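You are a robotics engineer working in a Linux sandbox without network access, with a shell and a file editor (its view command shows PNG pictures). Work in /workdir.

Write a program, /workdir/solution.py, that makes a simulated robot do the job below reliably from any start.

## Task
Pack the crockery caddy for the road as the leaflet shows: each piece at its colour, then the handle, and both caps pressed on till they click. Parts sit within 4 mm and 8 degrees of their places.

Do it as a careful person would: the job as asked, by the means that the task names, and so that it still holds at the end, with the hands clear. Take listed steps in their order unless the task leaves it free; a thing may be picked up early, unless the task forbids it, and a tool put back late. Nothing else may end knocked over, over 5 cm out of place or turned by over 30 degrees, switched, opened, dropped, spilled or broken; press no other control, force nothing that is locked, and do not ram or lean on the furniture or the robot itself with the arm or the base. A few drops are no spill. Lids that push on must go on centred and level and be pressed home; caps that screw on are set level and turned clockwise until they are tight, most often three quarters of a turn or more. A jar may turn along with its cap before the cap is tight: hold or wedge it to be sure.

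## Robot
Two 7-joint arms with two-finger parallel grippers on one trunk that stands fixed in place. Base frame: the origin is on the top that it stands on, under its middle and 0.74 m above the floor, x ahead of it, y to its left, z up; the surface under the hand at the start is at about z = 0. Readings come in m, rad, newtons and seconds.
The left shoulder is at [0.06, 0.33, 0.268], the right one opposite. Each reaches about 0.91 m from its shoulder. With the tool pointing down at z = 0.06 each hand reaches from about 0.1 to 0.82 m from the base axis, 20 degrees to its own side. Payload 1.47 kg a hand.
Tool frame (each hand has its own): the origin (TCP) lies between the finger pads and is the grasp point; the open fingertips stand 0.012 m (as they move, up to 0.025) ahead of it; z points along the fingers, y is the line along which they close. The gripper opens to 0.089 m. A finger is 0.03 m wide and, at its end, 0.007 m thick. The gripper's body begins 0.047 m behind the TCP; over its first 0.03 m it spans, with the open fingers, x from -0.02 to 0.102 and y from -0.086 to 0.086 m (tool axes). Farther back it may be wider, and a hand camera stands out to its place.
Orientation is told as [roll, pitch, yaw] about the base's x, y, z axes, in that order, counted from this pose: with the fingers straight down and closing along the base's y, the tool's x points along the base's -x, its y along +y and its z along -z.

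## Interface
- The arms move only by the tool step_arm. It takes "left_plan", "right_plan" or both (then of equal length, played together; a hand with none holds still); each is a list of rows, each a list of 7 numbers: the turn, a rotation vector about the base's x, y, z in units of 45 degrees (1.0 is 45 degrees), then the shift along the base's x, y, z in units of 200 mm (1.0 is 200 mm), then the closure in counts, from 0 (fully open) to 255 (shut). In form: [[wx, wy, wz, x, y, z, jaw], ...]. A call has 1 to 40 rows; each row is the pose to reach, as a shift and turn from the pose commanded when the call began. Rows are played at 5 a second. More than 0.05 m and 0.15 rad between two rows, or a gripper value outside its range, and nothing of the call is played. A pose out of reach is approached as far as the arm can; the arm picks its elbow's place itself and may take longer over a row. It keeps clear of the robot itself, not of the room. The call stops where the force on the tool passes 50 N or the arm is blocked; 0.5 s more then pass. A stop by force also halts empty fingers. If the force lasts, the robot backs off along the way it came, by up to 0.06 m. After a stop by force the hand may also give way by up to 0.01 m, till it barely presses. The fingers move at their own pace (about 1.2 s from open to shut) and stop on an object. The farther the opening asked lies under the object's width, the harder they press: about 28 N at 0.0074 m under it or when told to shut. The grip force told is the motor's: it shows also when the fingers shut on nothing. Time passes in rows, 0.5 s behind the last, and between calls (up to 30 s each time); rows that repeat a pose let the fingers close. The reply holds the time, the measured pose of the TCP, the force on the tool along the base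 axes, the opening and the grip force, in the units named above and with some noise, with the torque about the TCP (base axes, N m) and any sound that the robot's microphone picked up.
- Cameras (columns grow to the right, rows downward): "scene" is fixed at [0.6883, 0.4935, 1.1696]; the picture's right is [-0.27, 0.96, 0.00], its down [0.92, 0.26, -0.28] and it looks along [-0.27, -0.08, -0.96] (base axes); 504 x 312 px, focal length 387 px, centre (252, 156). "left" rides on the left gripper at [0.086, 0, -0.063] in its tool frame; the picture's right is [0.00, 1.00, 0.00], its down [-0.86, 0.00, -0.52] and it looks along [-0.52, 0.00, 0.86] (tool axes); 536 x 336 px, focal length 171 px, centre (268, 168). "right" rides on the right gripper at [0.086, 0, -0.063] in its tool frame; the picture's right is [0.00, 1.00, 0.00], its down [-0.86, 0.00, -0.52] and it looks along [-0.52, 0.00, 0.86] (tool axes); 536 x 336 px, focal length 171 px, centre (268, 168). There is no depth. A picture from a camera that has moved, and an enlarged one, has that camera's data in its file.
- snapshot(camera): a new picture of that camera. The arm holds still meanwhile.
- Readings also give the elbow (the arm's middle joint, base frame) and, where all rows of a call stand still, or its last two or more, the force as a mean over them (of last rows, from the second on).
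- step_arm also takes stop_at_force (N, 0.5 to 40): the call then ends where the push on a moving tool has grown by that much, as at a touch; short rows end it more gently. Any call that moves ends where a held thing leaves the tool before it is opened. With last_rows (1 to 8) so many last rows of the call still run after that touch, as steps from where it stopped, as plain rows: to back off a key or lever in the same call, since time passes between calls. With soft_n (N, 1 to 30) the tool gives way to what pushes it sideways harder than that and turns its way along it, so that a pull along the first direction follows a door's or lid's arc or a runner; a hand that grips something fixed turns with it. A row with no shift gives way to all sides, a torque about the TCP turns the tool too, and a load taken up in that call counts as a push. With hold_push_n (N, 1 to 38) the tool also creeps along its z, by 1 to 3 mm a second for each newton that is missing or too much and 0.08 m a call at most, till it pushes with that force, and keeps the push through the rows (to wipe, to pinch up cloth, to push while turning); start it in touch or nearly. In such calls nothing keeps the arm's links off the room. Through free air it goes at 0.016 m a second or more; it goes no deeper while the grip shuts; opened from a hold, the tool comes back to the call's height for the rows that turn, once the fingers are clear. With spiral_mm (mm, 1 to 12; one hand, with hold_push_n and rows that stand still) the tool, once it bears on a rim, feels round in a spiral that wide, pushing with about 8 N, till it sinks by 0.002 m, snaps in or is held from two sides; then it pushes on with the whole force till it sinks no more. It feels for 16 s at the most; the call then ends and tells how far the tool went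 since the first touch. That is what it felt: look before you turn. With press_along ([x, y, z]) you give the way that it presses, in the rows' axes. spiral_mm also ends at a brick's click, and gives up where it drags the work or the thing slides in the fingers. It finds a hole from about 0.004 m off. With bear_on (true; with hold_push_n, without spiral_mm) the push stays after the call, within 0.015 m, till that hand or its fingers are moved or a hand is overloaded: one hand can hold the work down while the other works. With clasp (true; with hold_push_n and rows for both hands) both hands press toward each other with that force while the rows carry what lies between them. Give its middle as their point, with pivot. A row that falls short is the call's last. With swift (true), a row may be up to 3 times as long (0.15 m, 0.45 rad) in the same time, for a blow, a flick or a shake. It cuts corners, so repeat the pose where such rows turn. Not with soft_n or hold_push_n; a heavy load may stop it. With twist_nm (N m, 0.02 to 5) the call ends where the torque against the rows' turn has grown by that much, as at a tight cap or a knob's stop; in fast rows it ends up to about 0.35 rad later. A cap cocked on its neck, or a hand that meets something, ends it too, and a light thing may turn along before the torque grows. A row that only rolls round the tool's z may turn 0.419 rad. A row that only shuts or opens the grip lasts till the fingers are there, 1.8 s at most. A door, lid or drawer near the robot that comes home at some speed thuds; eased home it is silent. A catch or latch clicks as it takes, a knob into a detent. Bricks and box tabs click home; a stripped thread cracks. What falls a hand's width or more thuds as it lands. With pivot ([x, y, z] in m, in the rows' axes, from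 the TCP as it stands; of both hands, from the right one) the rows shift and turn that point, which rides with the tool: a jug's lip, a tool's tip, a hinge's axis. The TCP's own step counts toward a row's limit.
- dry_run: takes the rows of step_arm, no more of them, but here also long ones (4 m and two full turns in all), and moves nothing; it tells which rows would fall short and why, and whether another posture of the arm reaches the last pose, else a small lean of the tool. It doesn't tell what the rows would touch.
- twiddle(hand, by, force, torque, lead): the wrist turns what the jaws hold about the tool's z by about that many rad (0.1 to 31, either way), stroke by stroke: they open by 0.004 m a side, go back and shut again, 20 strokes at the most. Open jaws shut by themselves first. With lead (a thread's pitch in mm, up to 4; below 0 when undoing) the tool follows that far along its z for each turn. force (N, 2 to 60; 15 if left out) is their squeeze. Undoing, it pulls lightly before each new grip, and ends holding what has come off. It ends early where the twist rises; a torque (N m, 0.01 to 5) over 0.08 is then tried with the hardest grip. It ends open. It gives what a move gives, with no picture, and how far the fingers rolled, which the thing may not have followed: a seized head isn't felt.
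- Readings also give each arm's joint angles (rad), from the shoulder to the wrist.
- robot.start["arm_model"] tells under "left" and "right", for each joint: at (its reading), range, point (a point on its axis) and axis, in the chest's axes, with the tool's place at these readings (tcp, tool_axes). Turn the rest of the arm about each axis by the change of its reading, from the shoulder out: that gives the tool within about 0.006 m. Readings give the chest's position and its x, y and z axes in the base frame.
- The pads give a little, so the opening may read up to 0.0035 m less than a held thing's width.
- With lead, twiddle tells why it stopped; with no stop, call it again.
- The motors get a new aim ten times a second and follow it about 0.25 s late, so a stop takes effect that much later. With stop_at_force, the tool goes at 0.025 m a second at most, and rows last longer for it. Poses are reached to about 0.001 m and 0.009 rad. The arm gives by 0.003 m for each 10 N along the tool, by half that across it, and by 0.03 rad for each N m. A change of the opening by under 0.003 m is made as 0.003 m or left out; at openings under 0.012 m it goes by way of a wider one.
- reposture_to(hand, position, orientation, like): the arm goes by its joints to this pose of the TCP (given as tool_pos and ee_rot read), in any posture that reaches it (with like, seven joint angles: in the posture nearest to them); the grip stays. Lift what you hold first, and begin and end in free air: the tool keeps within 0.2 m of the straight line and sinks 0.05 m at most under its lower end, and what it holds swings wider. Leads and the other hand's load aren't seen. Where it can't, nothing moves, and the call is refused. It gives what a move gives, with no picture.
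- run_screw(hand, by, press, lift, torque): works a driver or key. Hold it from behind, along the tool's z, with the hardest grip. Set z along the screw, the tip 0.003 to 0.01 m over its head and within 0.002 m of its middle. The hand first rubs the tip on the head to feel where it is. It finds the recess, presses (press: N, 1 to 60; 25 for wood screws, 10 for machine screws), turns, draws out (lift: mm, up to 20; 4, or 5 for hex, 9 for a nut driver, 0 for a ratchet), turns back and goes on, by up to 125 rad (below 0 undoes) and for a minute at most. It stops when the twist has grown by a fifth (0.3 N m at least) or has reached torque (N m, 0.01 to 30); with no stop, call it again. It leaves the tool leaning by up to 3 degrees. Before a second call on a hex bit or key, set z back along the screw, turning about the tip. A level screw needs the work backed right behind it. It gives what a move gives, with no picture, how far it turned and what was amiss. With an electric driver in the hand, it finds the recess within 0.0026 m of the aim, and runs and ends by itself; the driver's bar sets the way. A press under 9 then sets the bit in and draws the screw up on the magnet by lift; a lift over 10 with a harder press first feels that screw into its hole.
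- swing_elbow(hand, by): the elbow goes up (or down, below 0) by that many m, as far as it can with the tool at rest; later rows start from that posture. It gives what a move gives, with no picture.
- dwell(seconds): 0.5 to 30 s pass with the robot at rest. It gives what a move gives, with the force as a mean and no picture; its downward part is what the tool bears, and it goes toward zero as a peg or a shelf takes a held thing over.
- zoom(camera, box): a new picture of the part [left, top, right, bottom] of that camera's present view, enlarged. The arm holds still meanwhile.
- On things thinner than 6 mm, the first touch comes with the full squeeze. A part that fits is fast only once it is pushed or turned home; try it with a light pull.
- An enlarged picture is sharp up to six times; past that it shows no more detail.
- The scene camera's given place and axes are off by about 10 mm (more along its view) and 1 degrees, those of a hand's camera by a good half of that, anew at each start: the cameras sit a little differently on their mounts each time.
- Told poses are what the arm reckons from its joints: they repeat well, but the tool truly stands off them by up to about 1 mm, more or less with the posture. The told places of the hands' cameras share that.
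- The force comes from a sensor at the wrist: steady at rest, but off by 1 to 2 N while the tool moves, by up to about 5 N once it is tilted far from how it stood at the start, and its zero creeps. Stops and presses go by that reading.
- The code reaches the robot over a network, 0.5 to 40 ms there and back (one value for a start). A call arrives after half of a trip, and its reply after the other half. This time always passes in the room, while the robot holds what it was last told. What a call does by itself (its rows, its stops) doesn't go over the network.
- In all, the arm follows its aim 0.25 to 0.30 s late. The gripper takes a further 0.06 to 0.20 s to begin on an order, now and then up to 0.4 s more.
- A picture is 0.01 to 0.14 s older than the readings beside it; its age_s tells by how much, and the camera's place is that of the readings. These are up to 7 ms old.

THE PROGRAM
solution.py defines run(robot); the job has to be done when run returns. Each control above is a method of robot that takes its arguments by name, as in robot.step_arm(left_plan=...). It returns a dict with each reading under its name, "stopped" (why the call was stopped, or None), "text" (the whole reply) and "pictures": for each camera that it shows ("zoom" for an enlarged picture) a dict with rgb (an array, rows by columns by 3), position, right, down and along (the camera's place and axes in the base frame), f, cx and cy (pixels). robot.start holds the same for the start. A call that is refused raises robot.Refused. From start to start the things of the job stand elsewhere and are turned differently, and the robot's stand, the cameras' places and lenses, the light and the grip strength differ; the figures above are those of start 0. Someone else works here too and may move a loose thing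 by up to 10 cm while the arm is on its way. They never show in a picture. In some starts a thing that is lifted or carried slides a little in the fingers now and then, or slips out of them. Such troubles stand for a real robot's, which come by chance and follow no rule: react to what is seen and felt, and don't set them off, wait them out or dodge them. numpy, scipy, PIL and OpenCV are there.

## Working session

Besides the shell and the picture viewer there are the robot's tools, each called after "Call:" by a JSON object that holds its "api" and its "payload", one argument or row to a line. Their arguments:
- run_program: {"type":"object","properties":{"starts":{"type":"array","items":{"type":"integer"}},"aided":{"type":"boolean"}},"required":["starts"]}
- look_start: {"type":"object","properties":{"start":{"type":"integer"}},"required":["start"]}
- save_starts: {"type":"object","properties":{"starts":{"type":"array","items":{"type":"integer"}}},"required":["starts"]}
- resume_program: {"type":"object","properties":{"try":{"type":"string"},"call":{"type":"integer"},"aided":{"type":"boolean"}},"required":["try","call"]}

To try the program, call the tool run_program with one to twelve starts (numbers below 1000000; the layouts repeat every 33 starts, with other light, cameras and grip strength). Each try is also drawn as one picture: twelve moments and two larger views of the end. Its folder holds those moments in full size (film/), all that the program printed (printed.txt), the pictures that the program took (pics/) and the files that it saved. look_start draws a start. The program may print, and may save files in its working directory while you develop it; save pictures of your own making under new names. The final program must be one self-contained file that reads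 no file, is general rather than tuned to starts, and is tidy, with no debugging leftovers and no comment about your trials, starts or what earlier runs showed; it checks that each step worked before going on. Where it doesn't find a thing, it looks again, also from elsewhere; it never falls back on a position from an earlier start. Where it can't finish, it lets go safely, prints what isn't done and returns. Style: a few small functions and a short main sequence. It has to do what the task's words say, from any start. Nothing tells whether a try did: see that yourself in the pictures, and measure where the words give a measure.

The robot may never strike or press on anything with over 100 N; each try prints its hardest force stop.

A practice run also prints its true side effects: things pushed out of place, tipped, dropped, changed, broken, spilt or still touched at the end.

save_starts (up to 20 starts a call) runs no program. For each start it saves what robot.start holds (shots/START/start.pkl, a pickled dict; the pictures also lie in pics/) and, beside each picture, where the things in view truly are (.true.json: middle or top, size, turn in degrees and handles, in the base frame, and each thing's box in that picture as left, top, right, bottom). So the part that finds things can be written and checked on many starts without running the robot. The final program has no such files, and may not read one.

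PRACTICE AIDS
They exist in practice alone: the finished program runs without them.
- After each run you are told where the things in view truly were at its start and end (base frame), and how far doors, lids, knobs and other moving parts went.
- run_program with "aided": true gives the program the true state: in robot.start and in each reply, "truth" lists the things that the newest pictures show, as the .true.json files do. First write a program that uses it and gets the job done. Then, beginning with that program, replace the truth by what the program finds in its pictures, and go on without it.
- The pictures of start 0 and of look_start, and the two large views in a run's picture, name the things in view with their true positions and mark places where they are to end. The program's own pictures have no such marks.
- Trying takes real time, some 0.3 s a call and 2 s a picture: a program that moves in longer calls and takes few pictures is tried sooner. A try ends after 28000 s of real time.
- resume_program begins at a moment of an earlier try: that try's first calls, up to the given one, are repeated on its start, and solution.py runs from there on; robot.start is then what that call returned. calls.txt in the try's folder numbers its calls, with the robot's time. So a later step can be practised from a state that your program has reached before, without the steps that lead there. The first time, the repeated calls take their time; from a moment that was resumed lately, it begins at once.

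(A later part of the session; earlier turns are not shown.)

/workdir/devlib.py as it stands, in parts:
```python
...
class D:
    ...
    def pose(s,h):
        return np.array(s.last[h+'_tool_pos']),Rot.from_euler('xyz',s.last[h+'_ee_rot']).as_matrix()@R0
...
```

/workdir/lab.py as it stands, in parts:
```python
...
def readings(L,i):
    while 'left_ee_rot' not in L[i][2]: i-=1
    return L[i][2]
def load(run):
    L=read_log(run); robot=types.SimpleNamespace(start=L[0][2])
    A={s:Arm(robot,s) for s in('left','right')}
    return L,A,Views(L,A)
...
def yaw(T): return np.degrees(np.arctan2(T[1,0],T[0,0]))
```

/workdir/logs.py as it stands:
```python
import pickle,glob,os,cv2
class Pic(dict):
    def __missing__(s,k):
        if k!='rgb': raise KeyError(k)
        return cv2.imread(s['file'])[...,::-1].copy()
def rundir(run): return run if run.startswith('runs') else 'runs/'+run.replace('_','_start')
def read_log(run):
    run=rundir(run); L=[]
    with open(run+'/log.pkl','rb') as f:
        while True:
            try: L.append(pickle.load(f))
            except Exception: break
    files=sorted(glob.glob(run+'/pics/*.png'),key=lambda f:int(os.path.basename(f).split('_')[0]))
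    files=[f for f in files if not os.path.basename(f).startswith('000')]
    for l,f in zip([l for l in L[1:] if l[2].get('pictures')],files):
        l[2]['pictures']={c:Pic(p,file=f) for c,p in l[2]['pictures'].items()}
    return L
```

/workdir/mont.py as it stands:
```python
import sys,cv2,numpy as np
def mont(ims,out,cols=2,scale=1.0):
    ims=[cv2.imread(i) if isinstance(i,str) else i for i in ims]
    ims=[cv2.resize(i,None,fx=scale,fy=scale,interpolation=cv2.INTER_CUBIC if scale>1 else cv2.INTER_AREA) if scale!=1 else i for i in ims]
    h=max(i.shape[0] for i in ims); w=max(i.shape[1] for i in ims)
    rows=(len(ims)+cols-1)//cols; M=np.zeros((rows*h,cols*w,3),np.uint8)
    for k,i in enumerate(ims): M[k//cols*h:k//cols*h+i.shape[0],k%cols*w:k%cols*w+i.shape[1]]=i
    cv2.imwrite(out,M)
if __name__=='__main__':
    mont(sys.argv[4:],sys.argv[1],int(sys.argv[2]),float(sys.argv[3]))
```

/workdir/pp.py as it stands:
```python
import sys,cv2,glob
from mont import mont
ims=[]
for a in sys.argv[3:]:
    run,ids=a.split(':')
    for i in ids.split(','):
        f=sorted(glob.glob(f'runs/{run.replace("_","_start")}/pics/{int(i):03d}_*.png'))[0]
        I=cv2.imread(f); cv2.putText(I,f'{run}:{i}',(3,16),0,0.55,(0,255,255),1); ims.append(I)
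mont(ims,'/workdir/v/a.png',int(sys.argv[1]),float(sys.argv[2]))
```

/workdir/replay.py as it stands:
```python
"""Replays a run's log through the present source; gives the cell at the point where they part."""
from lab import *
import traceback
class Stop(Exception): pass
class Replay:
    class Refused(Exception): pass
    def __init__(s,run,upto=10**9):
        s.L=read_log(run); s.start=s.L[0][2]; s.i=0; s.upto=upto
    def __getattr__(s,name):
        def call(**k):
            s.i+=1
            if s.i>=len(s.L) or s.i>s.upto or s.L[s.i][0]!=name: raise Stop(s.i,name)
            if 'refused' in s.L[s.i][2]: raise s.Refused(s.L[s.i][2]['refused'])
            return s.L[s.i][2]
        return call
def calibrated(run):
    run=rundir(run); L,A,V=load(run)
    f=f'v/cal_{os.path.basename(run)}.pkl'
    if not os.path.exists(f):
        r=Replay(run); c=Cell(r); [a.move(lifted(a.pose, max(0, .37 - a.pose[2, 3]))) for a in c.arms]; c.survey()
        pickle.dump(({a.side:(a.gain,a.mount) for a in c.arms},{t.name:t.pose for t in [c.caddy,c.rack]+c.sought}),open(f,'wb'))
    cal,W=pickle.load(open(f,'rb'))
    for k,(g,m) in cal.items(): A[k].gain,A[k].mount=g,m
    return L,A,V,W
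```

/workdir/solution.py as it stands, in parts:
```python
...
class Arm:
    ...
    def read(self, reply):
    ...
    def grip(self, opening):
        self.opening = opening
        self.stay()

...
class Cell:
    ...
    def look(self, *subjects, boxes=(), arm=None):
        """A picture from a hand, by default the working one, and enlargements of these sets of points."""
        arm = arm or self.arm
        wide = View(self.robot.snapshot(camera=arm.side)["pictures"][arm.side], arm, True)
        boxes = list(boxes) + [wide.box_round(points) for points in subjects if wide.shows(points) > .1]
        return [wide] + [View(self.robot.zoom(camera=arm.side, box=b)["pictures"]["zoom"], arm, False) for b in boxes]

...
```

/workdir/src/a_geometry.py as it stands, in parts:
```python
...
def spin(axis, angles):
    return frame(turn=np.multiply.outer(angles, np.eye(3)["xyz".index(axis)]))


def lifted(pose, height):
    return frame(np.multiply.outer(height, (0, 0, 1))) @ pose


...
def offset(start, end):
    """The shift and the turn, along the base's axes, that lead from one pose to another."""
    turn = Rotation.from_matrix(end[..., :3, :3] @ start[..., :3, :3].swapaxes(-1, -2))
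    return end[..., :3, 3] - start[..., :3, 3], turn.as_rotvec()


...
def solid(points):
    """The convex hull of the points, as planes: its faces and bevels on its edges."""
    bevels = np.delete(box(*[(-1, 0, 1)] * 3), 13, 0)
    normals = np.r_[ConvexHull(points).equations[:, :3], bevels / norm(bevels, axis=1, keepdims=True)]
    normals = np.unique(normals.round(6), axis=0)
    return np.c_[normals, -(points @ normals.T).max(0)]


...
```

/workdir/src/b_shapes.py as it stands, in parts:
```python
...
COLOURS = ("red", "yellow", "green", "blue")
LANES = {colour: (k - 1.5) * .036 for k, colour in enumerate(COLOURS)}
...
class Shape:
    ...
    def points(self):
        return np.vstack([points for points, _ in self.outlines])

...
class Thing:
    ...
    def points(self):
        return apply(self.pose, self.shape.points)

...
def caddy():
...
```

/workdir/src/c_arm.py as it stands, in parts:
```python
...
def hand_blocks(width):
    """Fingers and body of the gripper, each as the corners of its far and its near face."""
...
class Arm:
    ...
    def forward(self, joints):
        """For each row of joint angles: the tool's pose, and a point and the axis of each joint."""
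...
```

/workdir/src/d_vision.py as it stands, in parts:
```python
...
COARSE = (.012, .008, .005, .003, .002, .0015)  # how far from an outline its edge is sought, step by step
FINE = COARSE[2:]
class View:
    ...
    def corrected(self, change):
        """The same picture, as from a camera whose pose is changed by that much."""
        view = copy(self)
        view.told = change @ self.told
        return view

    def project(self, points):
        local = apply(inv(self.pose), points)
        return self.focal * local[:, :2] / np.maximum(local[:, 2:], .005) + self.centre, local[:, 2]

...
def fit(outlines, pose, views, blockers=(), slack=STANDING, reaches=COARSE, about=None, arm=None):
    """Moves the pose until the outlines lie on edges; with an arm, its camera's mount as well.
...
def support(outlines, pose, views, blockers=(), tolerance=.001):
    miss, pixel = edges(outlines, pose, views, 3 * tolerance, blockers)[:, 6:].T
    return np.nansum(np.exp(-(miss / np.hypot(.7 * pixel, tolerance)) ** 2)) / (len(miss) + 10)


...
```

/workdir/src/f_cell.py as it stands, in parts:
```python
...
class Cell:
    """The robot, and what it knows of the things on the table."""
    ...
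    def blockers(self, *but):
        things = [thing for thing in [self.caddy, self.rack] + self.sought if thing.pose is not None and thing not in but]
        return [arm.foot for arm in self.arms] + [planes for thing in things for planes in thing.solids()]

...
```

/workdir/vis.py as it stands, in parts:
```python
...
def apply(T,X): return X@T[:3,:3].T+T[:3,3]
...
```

```bash
cd /workdir && cat > t.py <<'E'
from replay import *
for s in (6,9):
    L,A,V,W=calibrated(f'011_{s}')
    print(s,{k:(W[k][:2,3].round(3),round(yaw(W[k]))) for k in ('caddy','spoon stand','left cap','right cap','handle','leaflet')})
E
python t.py | grep -v '^  '; grep -n -B3 -A3 "doubt spoon" runs/011_start6/notes.txt | cut -c1-120; python pp.py 2 1 011_6:0 ; python - <<'E'
import cv2
from mont import mont
mont([cv2.imread(f) for f in ('/workdir/runs/011_start6/film/00_0s.png',sorted(__import__('glob').glob('/workdir/runs/011_start6/film/11*'))[0],'/workdir/runs/011_start9/film/00_0s.png','/workdir/runs/011_start9/film/11_1923s.png')],'/workdir/v/a.png',2,1.2)
E
```

```text
6 {'caddy': (array([0.267, 0.301]), 0), 'spoon stand': (array([0.429, 0.611]), 0), 'left cap': (array([0.451, 0.507]), 2), 'right cap': (array([0.481, 0.598]), 7), 'handle': (array([0.5  , 0.297]), 174), 'leaflet': (array([0.098, 0.71 ]), 0)}
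9 {'caddy': (array([0.268, 0.3  ]), 0), 'spoon stand': (array([0.429, 0.611]), 0), 'left cap': (array([0.514, 0.466]), 4), 'right cap': (array([0.436, 0.498]), 4), 'handle': (array([0.504, 0.316]), 166), 'leaflet': (array([0.107, 0.656]), 11)}
74- 389   caddy [0.7 -1.1 -0.5] 0.685
75- 391   down [0.432 -0.070 0.097] [0.200 0.300 0.800]
76- 394 yellow cup 2.101 left tilt -29.221
77: 403   doubt spoon stand 0.000 0.329 [0.8 -63.0 -0.0]
78- 405 yellow cup 2.101 left tilt -29.221
79- 413   there yellow cup [-0.768 -0.439 0.000] 0.839
80- 416   width 59.200 60.000 [0.400 0.300 0.700]
```

View /workdir/v/a.png

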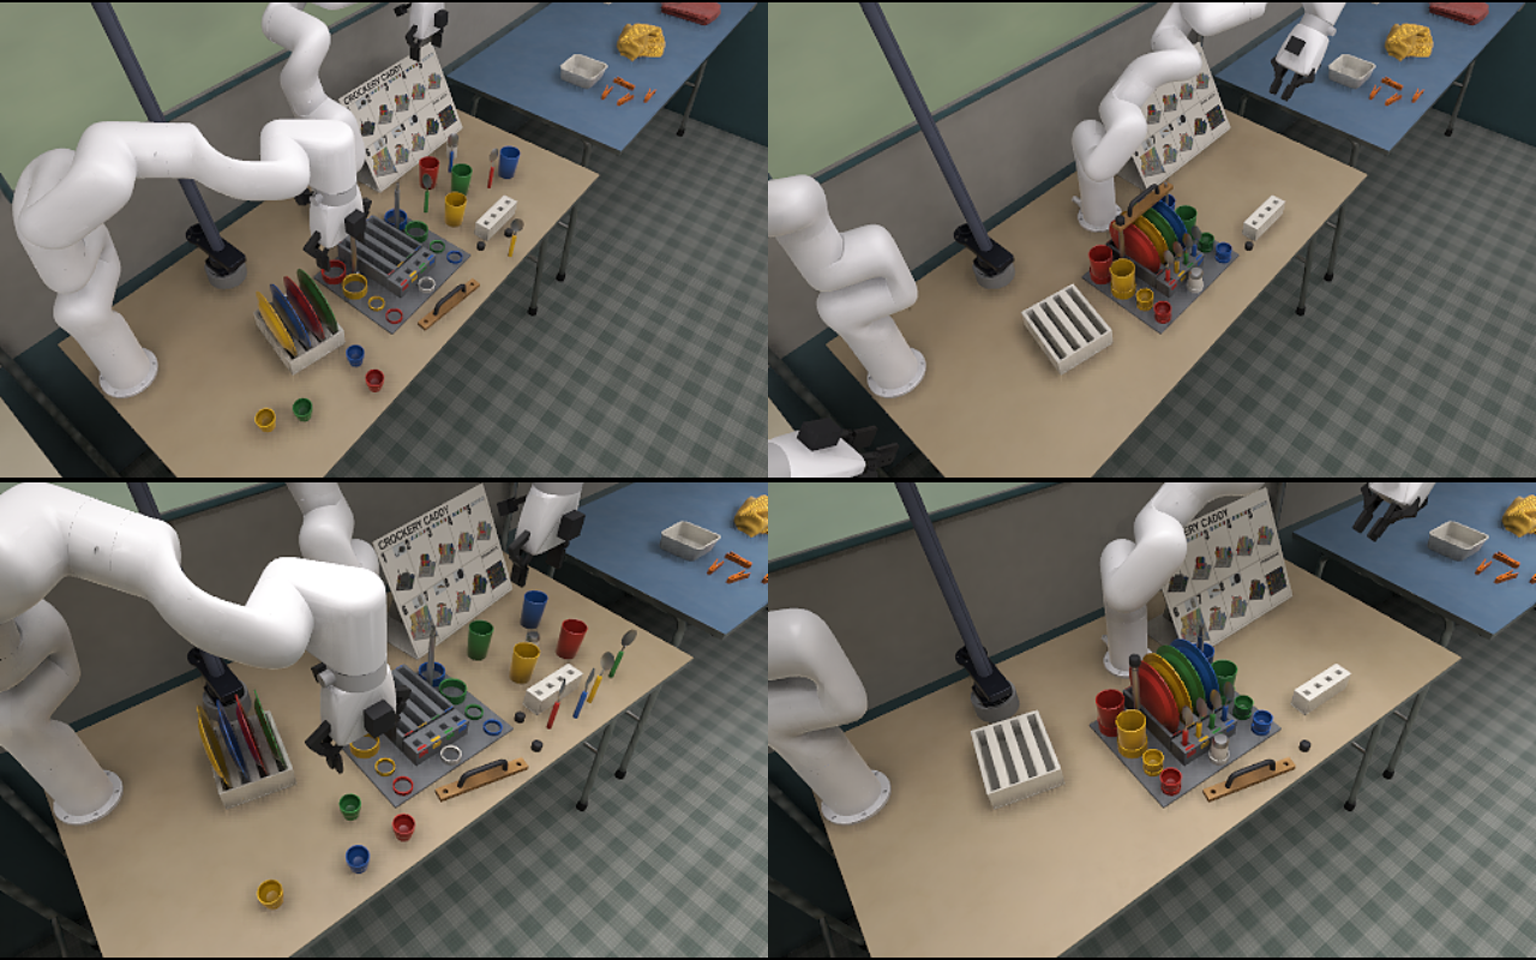

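```bash
cd /workdir && cat plates.py; python plates.py runs/011_start{4,5,7,10,11} | cut -c1-260
```

```text
from holds import *
from replay import calibrated
for run in sys.argv[1:]:
    L=read_log(run)
    f=f'v/cal_{os.path.basename(run)}.pkl'
    if not os.path.exists(f): calibrated(run)
    W=pickle.load(open(f,'rb'))[1]; C=W['caddy']; cy=yaw(C); ry=yaw(W['plate rack'])
    print(run,'caddy yaw %.1f rack %.1f'%(cy,ry))
    for e in episodes(run):
        if 'plate' not in e['name'] or len(e['ids'])<4: continue
        out=[];last=None;clock=0
        for i,l in enumerate(L):
            clock=l[2].get('clock',clock)
            if l[0]!='snapshot' or (i<e['ids'][-1]-3 and i!=1): continue
            t=[x for x in l[2]['truth'] if x['name'].replace('picnic ','')==e['name']]
            if not t: continue
            t=t[0]; p=apply(inv(C),np.array([t['centre']]))[0]*1000; p[1]-=LANES[e['name'].split()[0]]*1000
            roll=(90-t['tilt'])/np.tan(np.radians(t['yaw']-cy))
            s='x%.0f y%.0f l%d r%.1f'%(p[0],p[1],90-t['tilt'],roll) if t['tilt']<89 else 'x%.0f y%.0f yaw%.0f'%(p[0],p[1],t['yaw']-cy)
            if last is None or norm(p[:2]-last)>1.2: out.append('%ds %s'%(clock,s)); last=p[:2]
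        print('  ',e['name'][:3],int(e['tilt']),' | '.join(out[:6]),'| end',s)
runs/011_start4 caddy yaw -4.4 rack 80.9
   red -9 171s x1 y-2 yaw177 | 181s x-0 y-1 yaw176 | 201s x-1 y-3 l3 r-8.9 | end x-1 y-3 l3 r-8.4
   yel -18 231s x0 y-2 yaw174 | 260s x3 y-3 l2 r-8.3 | end x3 y-3 l2 r-8.3
   gre -29 289s x-1 y-2 yaw173 | 300s x1 y-3 yaw174 | 319s x0 y-4 l2 r-6.0 | end x0 y-4 l3 r-8.9
runs/011_start5 caddy yaw -0.1 rack 107.7
   red -19 94s x2 y-3 yaw180 | 1377s x-1 y-6 l4 r-7.9 | 1638s x-1 y-4 l4 r-7.9 | end x-1 y-4 l4 r-7.9
runs/011_start7 caddy yaw 0.0 rack 76.0
runs/011_start10 caddy yaw -0.1 rack 97.8
   gre -19 200s x-0 y-2 yaw-179 | 697s x1 y-3 l2 r-9.5 | 1252s x2 y-4 l4 r-7.9 | end x2 y-4 l4 r-7.9
runs/011_start11 caddy yaw 0.1 rack 68.2
   red -18 91s x-1 y-2 yaw178 | 102s x-3 y-2 yaw178 | 120s x-6 y-4 l2 r-6.1 | 331s x-5 y-3 l3 r-8.7 | 338s x-2 y-3 yaw180 | 343s x-3 y-2 yaw176 | end x-1 y-5 l4 r-7.5
   yel -19 148s x-1 y-1 yaw176 | 176s x-1 y-5 l4 r-7.8 | 1671s x-0 y-6 l4 r-7.8 | 1787s x1 y-5 l4 r-7.5 | end x1 y-5 l4 r-7.5
   red -36 343s x-3 y-2 yaw176 | 372s x-2 y-5 l4 r-7.8 | 1671s x-1 y-6 l4 r-7.8 | end x-1 y-5 l4 r-7.5
```

```bash
cd /workdir && cat > plates.py <<'E'
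from holds import *
from replay import calibrated
for run in sys.argv[1:]:
    run=rundir(run); L=read_log(run)
    f=f'v/cal_{os.path.basename(run)}.pkl'
    if not os.path.exists(f):
        import contextlib,io
        with contextlib.redirect_stdout(io.StringIO()): calibrated(run)
    W=pickle.load(open(f,'rb'))[1]; C=W['caddy']; cy=yaw(C)
    notes=[(int(l.split()[0]),l[5:].split(' left tilt')[0].split(' right tilt')[0][:-6]) for l in open(run+'/notes.txt') if ' tilt ' in l]
    print(run,'caddy yaw %.1f'%cy)
    for c in COLOURS:
        out=[];last=None
        for i,l in enumerate(L):
            if l[0]!='snapshot': continue
            t=[x for x in l[2]['truth'] if x['name']==c+' picnic plate']
            if not t: continue
            t=t[0]; p=apply(inv(C),np.array([t['centre']]))[0]*1000; p[1]-=LANES[c]*1000
            if p[2]>95 or abs(p[1])>12: last=None; continue
            now=np.array([p[0],p[1],90-t['tilt']])
            s='x%.0f y%.0f l%d'%tuple(now)
            if last is None or abs(now-last).max()>1.2: out.append('%d(%s) %s'%(i,[n for k,n in notes if k<=i][-1],s)); last=now
        print('  ',c[:3],' | '.join(out[:6]),'| end',s)
E
python plates.py 011_{4,5,6,7,9,10,11} | cut -c1-230
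```

```text
runs/011_start4 caddy yaw -4.4
   red 168(yellow plate) x-1 y-3 l3 | end x-1 y-3 l3
   yel 208(green plate) x3 y-3 l2 | end x3 y-3 l2
   gre 248(blue plate) x0 y-4 l2 | end x0 y-4 l3
   blu 281(blue plate) x1 y-3 l1 | end x1 y-3 l1
runs/011_start5 caddy yaw -0.1
   red 129(yellow plate) x1 y-3 l2 | 836(handle) x-1 y-6 l4 | 982(left cap ) x-1 y-4 l4 | end x-1 y-4 l4
   yel 162(green plate) x1 y-3 l2 | 836(handle) x-1 y-6 l4 | 982(left cap ) x-1 y-4 l4 | end x-2 y-4 l4
   gre 195(blue plate) x2 y-2 l1 | 836(handle) x-0 y-6 l4 | 982(left cap ) x-0 y-4 l4 | end x-1 y-4 l4
   blu 228(blue plate) x-1 y-3 l2 | 836(handle) x-4 y-6 l4 | 982(left cap ) x-4 y-4 l4 | end x-4 y-4 l4
runs/011_start6 caddy yaw 0.1
   red 120(yellow plate) x1 y-3 l0 | 809(blue egg cup) x2 y-3 l4 | end x2 y-3 l4
   yel 159(green plate) x-1 y-4 l2 | 809(blue egg cup) x-0 y-3 l4 | end x-0 y-3 l4
   gre 199(blue plate) x5 y-4 l2 | 304(green plate) x-0 y-4 l2 | 809(blue egg cup) x1 y-3 l4 | end x1 y-3 l4
   blu 240(blue plate) x2 y-4 l2 | 809(blue egg cup) x3 y-3 l4 | end x3 y-3 l4
runs/011_start7 caddy yaw 0.0
   red 119(yellow plate) x-1 y-2 l1 | 918(left cap ) x1 y-3 l1 | end x1 y-3 l1
   yel 151(green plate) x1 y-2 l1 | 918(left cap ) x3 y-3 l2 | end x3 y-3 l2
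   gre 183(blue plate) x-0 y-2 l1 | 918(left cap ) x2 y-3 l1 | end x2 y-3 l1
   blu 215(blue plate) x-0 y-2 l0 | 918(left cap ) x2 y-2 l1 | end x2 y-2 l1
runs/011_start9 caddy yaw 0.1
   red 121(yellow plate) x-0 y-3 l2 | end x-0 y-3 l2
   yel 162(green plate) x-1 y-3 l3 | end x-1 y-4 l3
   gre 203(blue plate) x-5 y-3 l2 | 308(blue plate) x-3 y-2 l1 | end x-3 y-2 l1
   blu 244(blue plate) x-4 y-2 l1 | 348(blue plate) x-1 y-2 l1 | end x-1 y-2 l1
runs/011_start10 caddy yaw -0.1
   red 120(yellow plate) x-1 y-2 l1 | 795(salt pot) x-0 y-4 l4 | end x-0 y-4 l4
   yel 151(green plate) x1 y-2 l1 | 795(salt pot) x2 y-4 l4 | end x2 y-4 l4
   gre 191(blue plate) x-0 y-3 l1 | 795(salt pot) x2 y-4 l4 | end x2 y-4 l4
   blu 224(blue plate) x-0 y-2 l1 | 795(salt pot) x1 y-4 l4 | end x1 y-4 l4
runs/011_start11 caddy yaw 0.1
   red 129(yellow plate) x-6 y-4 l2 | 298(red plate) x-2 y-5 l4 | end x-1 y-5 l4
   yel 169(green plate) x-1 y-5 l4 | 1158(left cap ) x1 y-5 l4 | end x1 y-5 l4
   gre 201(blue plate) x1 y-3 l1 | 1158(left cap ) x3 y-3 l1 | end x3 y-3 l1
   blu 234(blue plate) x1 y-3 l1 | 1072(left cap ) x3 y-4 l1 | end x4 y-3 l1
```

```bash
cd /workdir && python - <<'E'
import glob,os
files=sorted(glob.glob('runs/011_start3/pics/*.png'),key=lambda f:int(os.path.basename(f).split('_')[0]))[3:]
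calls=[l.split() for l in open('runs/011_start3/calls.txt') if l.split()[-1] in('snapshot','zoom')]
print(' '.join(f'{c[0]}:{os.path.basename(f)[:-4]}' for c,f in zip(calls,files) if 715<int(c[0])<820))
E
sed -n 718,765p runs/011_start3/calls.txt | awk '{printf "%s %s %s | ", $1,$2,substr($4,1,5)}'
```

```text
716:771_left 717:772_zoom 724:779_left 725:780_zoom 726:781_zoom 727:782_right 728:783_zoom 729:784_right 730:785_zoom 732:787_left 733:788_zoom 734:790_zoom 735:791_right 736:792_zoom 737:793_right 738:794_zoom 740:796_left 741:797_zoom 748:805_left 749:806_zoom 750:807_zoom 751:808_right 752:809_zoom 753:810_right 754:811_zoom 756:813_left 757:814_zoom 758:815_zoom 759:816_right 760:817_zoom 761:818_right 762:819_zoom 764:821_left 765:822_zoom 772:829_left 773:830_zoom 774:831_zoom 775:832_right 776:833_zoom 777:834_right 778:835_zoom 780:837_left 781:838_zoom 789:847_left 790:848_zoom 791:849_zoom 792:850_right 793:851_zoom 794:852_right 795:853_zoom 797:855_left 798:856_zoom 799:857_zoom 800:858_right 801:859_zoom 802:860_right 803:861_zoom 810:868_left 811:869_zoom 812:870_zoom 813:871_zoom 815:873_left 816:874_zoom
718 1102.9 step_ | 719 1108.5 step_ | 720 1125.9 step_ | 721 1127.7 step_ | 722 1129.7 step_ | 723 1130.9 repos | 724 1131.1 snaps | 725 1131.3 zoom | 726 1131.6 zoom | 727 1131.9 snaps | 728 1132.2 zoom | 729 1132.4 snaps | 730 1132.7 zoom | 731 1134.7 repos | 732 1134.9 snaps | 733 1135.2 zoom | 734 1135.5 zoom | 735 1135.8 snaps | 736 1136.2 zoom | 737 1136.4 snaps | 738 1136.7 zoom | 739 1144.9 step_ | 740 1145.1 snaps | 741 1145.4 zoom | 742 1147.1 step_ | 743 1149.0 step_ | 744 1166.3 step_ | 745 1197.9 step_ | 746 1199.7 step_ | 747 1200.8 repos | 748 1201.0 snaps | 749 1201.3 zoom | 750 1201.5 zoom | 751 1201.8 snaps | 752 1202.1 zoom | 753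 1202.4 snaps | 754 1202.6 zoom | 755 1204.3 repos | 756 1204.5 snaps | 757 1204.8 zoom | 758 1205.1 zoom | 759 1205.3 snaps | 760 1205.6 zoom | 761 1205.9 snaps | 762 1206.2 zoom | 763 1214.4 step_ | 764 1214.6 snaps | 765 1214.8 zoom | 
```

```bash
cd /workdir && python pp.py 4 0.7 011_3:772,780,783,788,797,806,822,830,838,848,856,873
```

```text
(no output)
```

View /workdir/v/a.png

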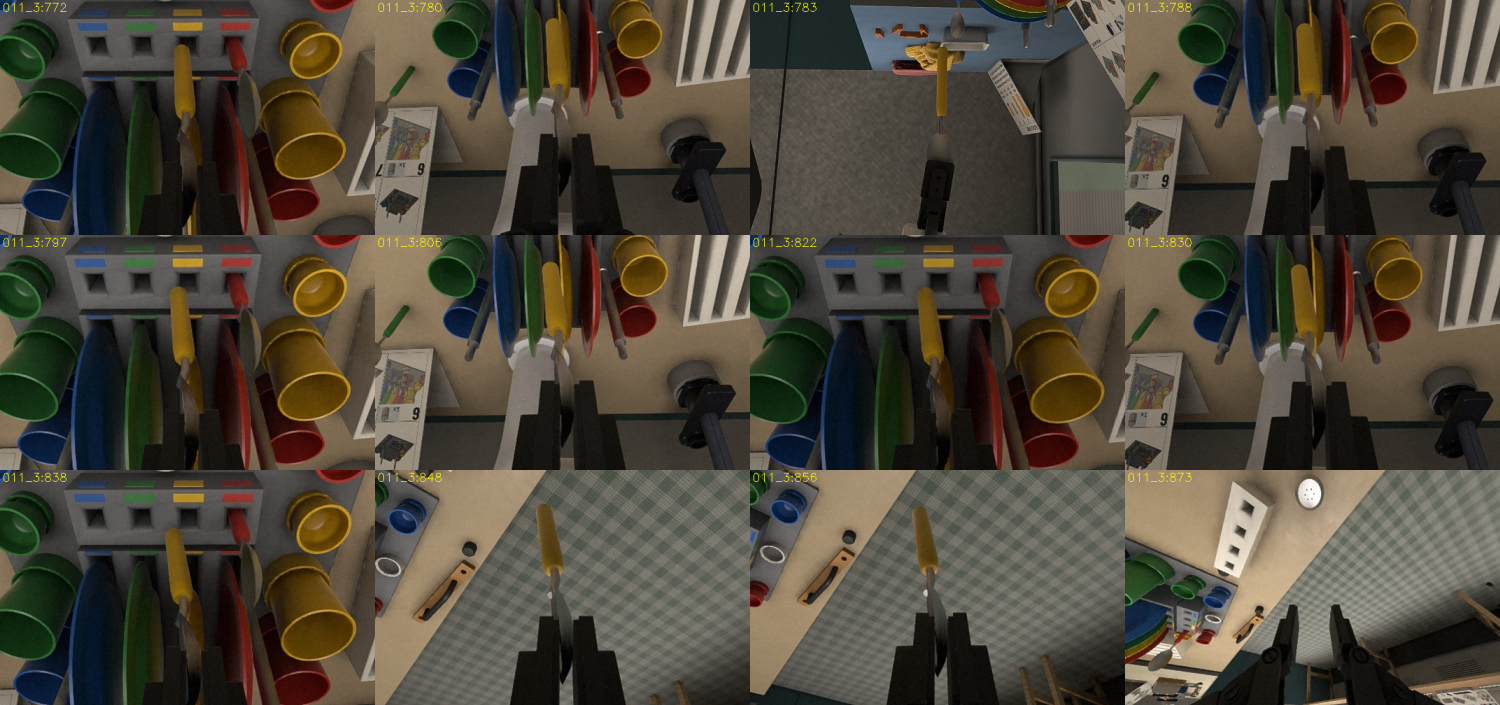

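```bash
cd /workdir && cat > mkhold.py <<'E'
"""Replays runs with the code that made them and saves the state at each in-hand look."""
import sys,pickle,types,numpy as np,os
from logs import *
run=rundir(sys.argv[1]); src=open(run+'/solution.py').read().split('# ================================================================ practice')[0]
G={'note':lambda *a:None,'__name__':'m'}; sys.modules['m']=types.ModuleType('m'); exec(src,G)
class Stop(Exception): pass
class Replay:
    class Refused(Exception): pass
    def __init__(s): s.L=read_log(run); s.start=s.L[0][2]; s.i=0
    def __getattr__(s,name):
        def call(**k):
            s.i+=1
            if s.i>=len(s.L) or s.L[s.i][0]!=name: raise Stop(s.i,name)
            if 'refused' in s.L[s.i][2]: raise s.Refused(s.L[s.i][2]['refused'])
            return s.L[s.i][2]
        return call
r=Replay(); S=[]
def spy(name):
    f=getattr(G['Cell'],name)
    def g(c,*a,**k):
        S.append(dict(what=name,i=r.i,side=c.arm.side,held=c.held and c.held.name,hold=c.hold,bias=c.bias,origin=c.origin,grip=c.grip and c.grip.width,
            cal={x.side:(x.gain,x.mount) for x in c.arms},poses={t.name:t.pose for t in [c.caddy,c.rack]+c.sought},packed=[t.name for t in c.parts if t.packed]))
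        out=f(c,*a,**k); S[-1]['end']=r.i
        return out
    setattr(G['Cell'],name,g)
for n in sys.argv[2:]: spy(n)
try: G['run'](r)
except Stop as e: print('parted',e)
print(run,r.i,len(r.L),len(S)); pickle.dump(S,open(f'v/states_{os.path.basename(run)}.pkl','wb'))
E
(for s in 4 6 9 11; do python mkhold.py 011_$s has_slid aim notice_changes inspect rise; done) & (for s in 5 7 10; do python mkhold.py 011_$s has_slid aim notice_changes inspect rise; done); wait
```

```text
not done: ['left cap']
runs/011_start4 1001 1002 173
not done: ['left cap']
runs/011_start5 1062 1063 180
not done: []
runs/011_start7 933 934 149
not done: []
runs/011_start10 965 966 159
Still running in the background as job /tmp/bash_jobs.1000/3fc339dc2fd7 (pid 27072).
```

```bash
cd /workdir && cat /tmp/bash_jobs.1000/3fc339dc2fd7/stdout | tail -6; cat > ev.py <<'E'
from lab import *
def states(run): return pickle.load(open(f'v/states_{os.path.basename(rundir(run))}.pkl','rb'))
def cell_at(L,A,st):
    c=Cell(types.SimpleNamespace(start=L[0][2])); c.arms=[A['right'],A['left']]
    for a in c.arms: a.gain,a.mount=st['cal'][a.side]; a.read(readings(L,st['i']))
    c.arm=A[st['side']]; c.idle=[a for a in c.arms if a is not c.arm][0]
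    for t in [c.caddy,c.rack]+c.sought: t.pose=st['poses'][t.name]; t.packed=t.name in st['packed']
    if st['held']:
        c.held=[t for t in c.parts if t.name==st['held']][0]; c.hold=st['hold']; c.bias=st['bias']; c.grip=[g for g in c.held.grips if g.width==st['grip']][0]
    return c
def true(L,ids,name):
    for i in ids:
        for t in L[i][2].get('truth',[]):
            if t['name'].replace('picnic ','')==name: return t
E
cat > t.py <<'E'
from ev import *
for run in sys.argv[1:]:
    L,A,V=load(run); S=states(run); print(run)
    for st in S:
        if st['what']!='has_slid': continue
        c=cell_at(L,A,st); i=st['i']; ids=list(range(i+1,st['end']+1)); th=c.held
        t=true(L,ids+[i,i-1,i-2],th.name)
        if len(ids)<4: continue
        W=[V[k] for k in ids]; cad=W[2:]
        blk=c.blockers(th)+[solid(apply(c.arm.pose,np.r_[b])) for b in hand_blocks(c.arm.width)[:5]]
        seen=fit(c.caddy.shape.outlines,c.caddy.pose,cad,c.blockers()+blk[-5:],(.005,.005,.005,.01,.01,.01),COARSE[1:])
        fix=c.caddy.pose@inv(seen); sup=support(c.caddy.shape.outlines,seen,cad,c.blockers())
        out=[]
        for views in (W[:2],[v.corrected(fix) for v in W[:2]]):
            starts=[lifted(th.pose,-d) for d in (0,.006)]
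            ps=[fit(th.shape.outlines,s,views,blk,(.003,.003,.005,.05,.05,.01),FINE,about=c.arm.pose) for s in starts]
            sc=[support(th.shape.outlines,p,views,blk) for p in ps]; p=ps[np.argmax(sc)]
            ref=np.array(t['centre']) if t else apply(th.pose,th.shape.middle)[0]
            out.append('%s %.2f'%(np.round((apply(p,th.shape.middle)[0]-ref)*1000,1),max(sc)))
        print(i,st['side'][0],'%-14s'%th.name,'geo',np.round((apply(th.pose,th.shape.middle)[0]-ref)*1000,1),'raw',out[0],'fix',out[1],'cad %.2f'%sup,np.round(apply(fix-np.eye(4),apply(th.pose,th.shape.middle))[0]*1000,1))
E
python t.py 011_10 | cut -c1-150
```

```text
not done: []
runs/011_start10 965 966 159
not done: ['left cap']
runs/011_start6 1207 1208 216
not done: ['handle', 'left cap']
runs/011_start9 1188 1189 215
011_10
105 l red plate      geo [0.3 7.3 0.8] raw [ 0.8  9.3 -1.5] 0.84 fix [-2.7 10.1 -0.1] 0.83 cad 0.63 [-3.5  1.2  1.4]
137 l yellow plate   geo [-1.   6.3  0.3] raw [ 0.3  9.7 -1.9] 0.82 fix [-2.9 11.1 -0.4] 0.81 cad 0.62 [-3.3  1.8  1.6]
168 l green plate    geo [-0.5  6.5  0.1] raw [ 0.6 10.  -2.4] 0.81 fix [-3.1 10.9 -1.4] 0.81 cad 0.61 [-3.7  1.4  1. ]
176 l green plate    geo [ 0.3  6.8 -1.2] raw [ 0.6  9.  -1.5] 0.81 fix [-2.9 10.  -0.4] 0.80 cad 0.60 [-3.6  1.6  1.1]
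209 l blue plate     geo [ 0.5  7.6 -0.4] raw [ 0.6  9.  -2. ] 0.81 fix [-2.4 10.4 -1.3] 0.81 cad 0.61 [-3.   2.2  0.8]
268 l red cup        geo [-1.2  1.2 -0.3] raw [-0.9  6.3 -1.7] 0.67 fix [-2.7  6.  -0. ] 0.64 cad 0.60 [-2.4  1.8  1.5]
307 l blue cup       geo [-1.2  0.8  0.5] raw [ 0.9  4.2 -1.3] 0.64 fix [-0.9  5.5  0.4] 0.62 cad 0.59 [-1.9  1.4  1.9]
315 l blue cup       geo [ 1.   4.6 -1.5] raw [ 0.4  6.8 -0.9] 0.71 fix [-1.3  6.7  1.2] 0.68 cad 0.60 [-1.9  1.2  2. ]
323 l blue cup       geo [-0.   2.8 -0.6] raw [ 0.9  3.1 -1.5] 0.66 fix [-1.1  4.1  0.3] 0.63 cad 0.58 [-2.   1.4  1.9]
358 l yellow cup     geo [-0.9  0.4 -0.2] raw [ 0.1  2.2 -0.9] 0.62 fix [-2.4  3.7  1.3] 0.64 cad 0.57 [-2.7  2.5  2.1]
390 l green cup      geo [ 0.2 -0.3 -0. ] raw [ 1.2  2.7 -0.7] 0.58 fix [-0.1  1.4  1.1] 0.57 cad 0.59 [-1.7  1.8  1.5]
447 l red egg cup    geo [-1.5  0.6  0.5] raw [ 0.3  0.6 -0.2] 0.51 fix [-0.8  0.7  1.7] 0.53 cad 0.58 [-1.   2.6  1.6]
480 l yellow egg cup geo [-0.3  0.3 -0. ] raw [ 0.5  1.  -0.5] 0.53 fix [1.2 0.5 1.1] 0.51 cad 0.53 [0.8 1.3 1.4]
513 l green egg cup  geo [-0.7 -0.6 -0. ] raw [ 2.5 -0.5 -1.3] 0.43 fix [ 0.6 -0.9  0.2] 0.43 cad 0.52 [-2.1  1.9  1.2]
546 l blue egg cup   geo [-0.8 -0.3 -0.2] raw [ 0.4  0.  -1. ] 0.51 fix [-1.7  0.1 -0.3] 0.52 cad 0.52 [-2.1  2.   0.5]
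604 l red spoon      geo [-0.6 -1.5  1.9] raw [ 0.9  0.7 -0.2] 0.68 fix [-0.2  1.8  1.1] 0.68 cad 0.51 [-1.1  3.6  1.2]
612 l red spoon      geo [ 0.8  1.  -0.1] raw [ 0.2  3.3 -0.5] 0.66 fix [-1.1  4.9  0.7] 0.65 cad 0.51 [-1.4  4.2  1.1]
650 l yellow spoon   geo [-1.1 -1.4  0.1] raw [ 1.3  1.2 -0.2] 0.61 fix [0.7 3.2 0.9] 0.62 cad 0.53 [-0.6  3.7  1.4]
658 l yellow spoon   geo [1.3 0.6 1.9] raw [ 0.9  3.6 -0.4] 0.66 fix [0.3 5.4 0.9] 0.65 cad 0.54 [-0.7  3.8  1.3]
691 l green spoon    geo [-0.7 -0.3  0.1] raw [ 0.6  1.7 -0.5] 0.67 fix [-1.6  2.2  0.8] 0.69 cad 0.53 [-2.4  3.8  1.2]
724 l blue spoon     geo [-0.4 -0.4  0.7] raw [ 0.9  0.6 -0.3] 0.66 fix [-0.6  1.2  0.5] 0.66 cad 0.51 [-1.6  3.9  0.6]
779 l salt pot       geo [0. 0. 0.] raw [2.  0.  0.3] 0.56 fix [0.6 0.  1.8] 0.55 cad 0.50 [-1.5  3.3  1. ]
828 l handle         geo [0. 0. 0.] raw [ 1.9  0.1 -1.5] 0.51 fix [0.5 0.5 0.2] 0.51 cad 0.51 [-2.1  3.6  1.2]
876 l right cap      geo [0. 0. 0.] raw [ 1.1  0.1 -1.9] 0.46 fix [ 0.1 -0.1  0.7] 0.45 cad 0.55 [-1.8  2.6  2. ]
```

```bash
cd /workdir && cat > t.py <<'E'
from ev import *
SL=(.003,.0015,.006,.05,.08,.01)
def own(c,views,hold,bias):
    th=c.held; arm=c.arm; tool=views[0].tool
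    views=[v.corrected(tool@bias@inv(tool)) for v in views]
    blk=[solid(apply(tool,np.r_[b])) for b in hand_blocks(views[0].width)[:3]]
    p0=tool@inv(hold); sh=th.shape
    starts=[lifted(tool@spin('y',t)@inv(hold),-d) for d in (0,.006) for t in (0,-.1,.1)]
    ps=[fit(sh.outlines,s,views,blk,SL,FINE,about=tool) for s in starts]
    sc=[support(sh.outlines,p,views,blk) for p in ps]; p=ps[np.argmax(sc)]
    foot=sh.points[sh.points[:,2]<sh.points[:,2].min()+.001].mean(0,keepdims=True)
    return '%s t%2.0f %.2f/%.2f'%(np.round(apply(p-p0,foot)[0]*1000).astype(int),np.degrees(norm(offset(p,p0)[1])),max(sc),support(sh.outlines,p0,views,blk))
for run in sys.argv[1:]:
    L,A,V=load(run); S=states(run); print(run); first=None
    for k,st in enumerate(S):
        if st['what']=='rise' and st['held'] and (first is None or first['held']!=st['held'] or not np.allclose(first['bias'],st['bias'])):
            first=st; c=cell_at(L,A,st)
            if 'plate' in st['held']: continue
            print('\n%4d %-13s'%(st['i'],st['held'][:13]),own(c,[V[st['i']-1],V[st['i']]],st['hold'],st['bias'])[-4:],end=''); n=0
        if st['what'] not in('has_slid','aim') or 'plate' in st['held']: continue
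        n+=1
        if n>3: continue
        c=cell_at(L,A,st); i=st['i']
        ids=[i-2,i-1] if st['what']=='has_slid' else [i+1,i+2]
        if L[ids[0]][0]!='snapshot': ids=[i-1,i]
        tool=V[ids[0]].tool; alike=c.held.shape.alike
        hold=first['hold']
        print(' |',st['what'][0],own(c,[V[j] for j in ids],hold,first['bias']),end='')
    print()
E
python t.py 011_4 011_10 > v/o1.txt & python t.py 011_11 011_6 > v/o2.txt; wait; cat v/o1.txt v/o2.txt | tr -s ' '
```

```text
011_4

 100 green spoon 0.64 | h [ 2 1 -5] t 0 0.78/0.21 | h [ 1 0 -5] t 0 0.80/0.27
 316 red cup 0.58 | h [1 1 0] t 0 0.56/0.51 | a [0 1 0] t 0 0.61/0.54
 352 blue cup 0.55 | h [ 0 1 -1] t 1 0.59/0.51 | a [1 0 1] t 2 0.63/0.54
 384 yellow cup 0.55 | h [0 1 0] t 0 0.77/0.62 | a [0 1 1] t 1 0.68/0.49
 417 green cup 0.58 | h [0 1 0] t 0 0.52/0.45 | a [1 1 0] t 1 0.48/0.43
 477 red egg cup 0.67 | h [ 1 -1 -1] t 1 0.81/0.70 | a [1 0 0] t 0 0.74/0.67
 511 yellow egg cu 0.75 | h [1 0 1] t 1 0.67/0.49 | a [0 1 0] t 1 0.50/0.47
 545 green egg cup 0.73 | h [0 0 1] t 0 0.62/0.40 | a [0 0 1] t 2 0.49/0.38
 576 blue egg cup 0.79 | h [1 0 0] t 0 0.72/0.55 | a [1 0 1] t 0 0.71/0.67
 630 red spoon 0.63 | h [16 -2 5] t 5 0.63/0.41 | h [3 0 1] t 1 0.66/0.56 | a [4 0 4] t 1 0.70/0.50
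 672 yellow spoon 0.75 | h [3 0 2] t 1 0.65/0.58 | a [ 2 1 -3] t 0 0.75/0.32 | h [11 -1 -2] t 6 0.67/0.37
 728 green spoon 0.78 | h [ 0 1 -3] t 1 0.74/0.64 | a [ 1 1 -1] t 0 0.74/0.55
 762 blue spoon 0.79 | h [ 0 0 -1] t 1 0.67/0.62 | a [1 0 0] t 0 0.76/0.68
 820 salt pot 0.61 | h [1 1 2] t 7 0.74/0.59 | a [0 0 2] t 7 0.72/0.55
 867 handle 0.66 | h [1 0 1] t 1 0.61/0.45 | a [1 1 0] t 0 0.61/0.42
 916 right cap 0.82 | h [0 0 0] t 2 0.75/0.62 | a [0 1 0] t 4 0.73/0.61
 966 left cap 0.76 | h [1 0 0] t 0 0.83/0.79 | a [ 0 -1 -1] t 3 0.75/0.62
011_10

 259 red cup 0.78 | h [0 0 0] t 0 0.51/0.49 | a [1 0 0] t 0 0.59/0.55
 296 blue cup 0.93 | h [ 0 2 -1] t 1 0.91/0.37 | h [ 0 3 -1] t 1 0.93/0.66 | h [0 1 0] t 0 0.93/0.55
 351 yellow cup 0.58 | h [ 0 1 -1] t 1 0.72/0.47 | a [1 0 2] t 0 0.63/0.57
 384 green cup 0.73 | h [0 0 0] t 1 0.70/0.70 | a [3 4 4] t 6 0.58/0.47
 440 red egg cup 0.85 | h [1 0 2] t12 0.69/0.66 | a [1 0 3] t12 0.83/0.76
 474 yellow egg cu 0.67 | h [0 0 0] t 1 0.69/0.65 | a [ 3 -1 3] t 4 0.50/0.40
 506 green egg cup 0.71 | h [-1 -1 1] t16 0.75/0.61 | a [0 0 2] t16 0.63/0.55
 539 blue egg cup 0.88 | h [0 0 0] t 0 0.87/0.84 | a [0 0 0] t 0 0.84/0.83
 596 red spoon 0.75 | h [0 2 2] t 0 0.77/0.27 | h [0 1 1] t 0 0.77/0.35 | a [0 1 1] t 0 0.71/0.34
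 642 yellow spoon 0.76 | h [-1 2 -4] t 1 0.69/0.22 | h [-1 1 -4] t 1 0.68/0.26 | a [2 1 1] t 0 0.76/0.40
 684 green spoon 0.76 | h [-1 1 -1] t 1 0.75/0.58 | a [1 0 2] t 0 0.79/0.76
 717 blue spoon 0.79 | h [-1 2 -2] t 1 0.73/0.42 | a [0 0 1] t 0 0.78/0.69
 772 salt pot 0.81 | h [0 1 0] t 0 0.83/0.61 | a [1 1 1] t 1 0.80/0.50
 820 handle 0.64 | h [ 1 0 -1] t 2 0.57/0.43 | a [1 0 0] t 2 0.59/0.47
 867 right cap 0.37 | h [0 2 0] t 4 0.73/0.44 | a [0 1 0] t 2 0.72/0.40
 915 left cap 0.82 | h [ 0 -1 0] t 4 0.65/0.61 | a [ 1 0 -1] t 2 0.68/0.51Traceback (most recent call last):
  File "/workdir/t.py", line 14, in <module>
    L,A,V=load(run); S=states(run); print(run); first=None
                       ~~~~~~^^^^^
  File "/workdir/ev.py", line 2, in states
    def states(run): return pickle.load(open(f'v/states_{os.path.basename(rundir(run))}.pkl','rb'))
                                        ~~~~^^^^^^^^^^^^^^^^^^^^^^^^^^^^^^^^^^^^^^^^^^^^^^^^^^^^^^
FileNotFoundError: [Errno 2] No such file or directory: 'v/states_011_start11.pkl'
```

```bash
cd /workdir && cat > t.py <<'E'
from ev import *
def balls(arm,joints):
    tool,P,Ax=arm.forward(joints[None]); tool,P,Ax=tool[0],P[0],Ax[0]
    shoulder,upper,elbow,wrist,hand=P[[0,2,3,4,6]]
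    forearm=wrist-Ax[4]*((wrist-elbow)@Ax[4])*.65
    B=[.7*shoulder+.3*upper,.4*shoulder+.6*upper,upper,elbow,forearm,(forearm+wrist)/2,wrist,hand,hand+.07*tool[:3,2]]
    R=[.058,.058,.06,.068,.055,.05,.06,.052,.045]
    u=(upper-shoulder)/norm(upper-shoulder)
    N=[shoulder+.01*Ax[1],shoulder-.065*Ax[1],shoulder+.08*u-.05*Ax[1], elbow+.045*Ax[3], elbow-.045*Ax[3]]
    return B,R,N,[.058,.058,.055,.052,.052]
ims=[]
for run,ids in (('011_10',(106,269,605,829,877)),('011_9',(1100,))):
    L,A,V=load(run); st=states(run)[5]
    for a in A.values(): a.gain,a.mount=st['cal'][a.side]
    for i in ids:
        while L[i][0]!='snapshot' or L[i][1]['camera']!='right': i+=1
        v=V[i]; a=A['left']; a.read(readings(L,i)); B,R,N,RN=balls(a,a.joints)
        k=3; I=cv2.resize(v.rgb[...,::-1],None,fx=k,fy=k,interpolation=cv2.INTER_CUBIC)
        for pts,rs,col in ((B,R,(255,0,255)),(N,RN,(0,255,0))):
            for b,r in zip(pts,rs):
                sph=np.random.randn(1500,3); uv,d=v.project(b+r*sph/norm(sph,axis=1,keepdims=True))
                if d.min()>.02: cv2.polylines(I,[cv2.convexHull(((uv+.5)*k).astype(np.int32))],True,col,1,cv2.LINE_AA)
        c=(v.project(np.array([B[2]]))[0][0]*k).astype(int); x0=int(np.clip(c[0]-300,0,I.shape[1]-500)); y0=int(np.clip(c[1]-280,0,I.shape[0]-500))
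        ims.append(I[y0:y0+500,x0:x0+500][::-1,::-1].copy())
mont(ims,'v/a.png',3,1)
E
python t.py; cat /tmp/bash_jobs.1000/3fc339dc2fd7/stdout | tail -2
```

```text
not done: ['yellow plate', 'left cap']
runs/011_start11 1197 1198 208
```

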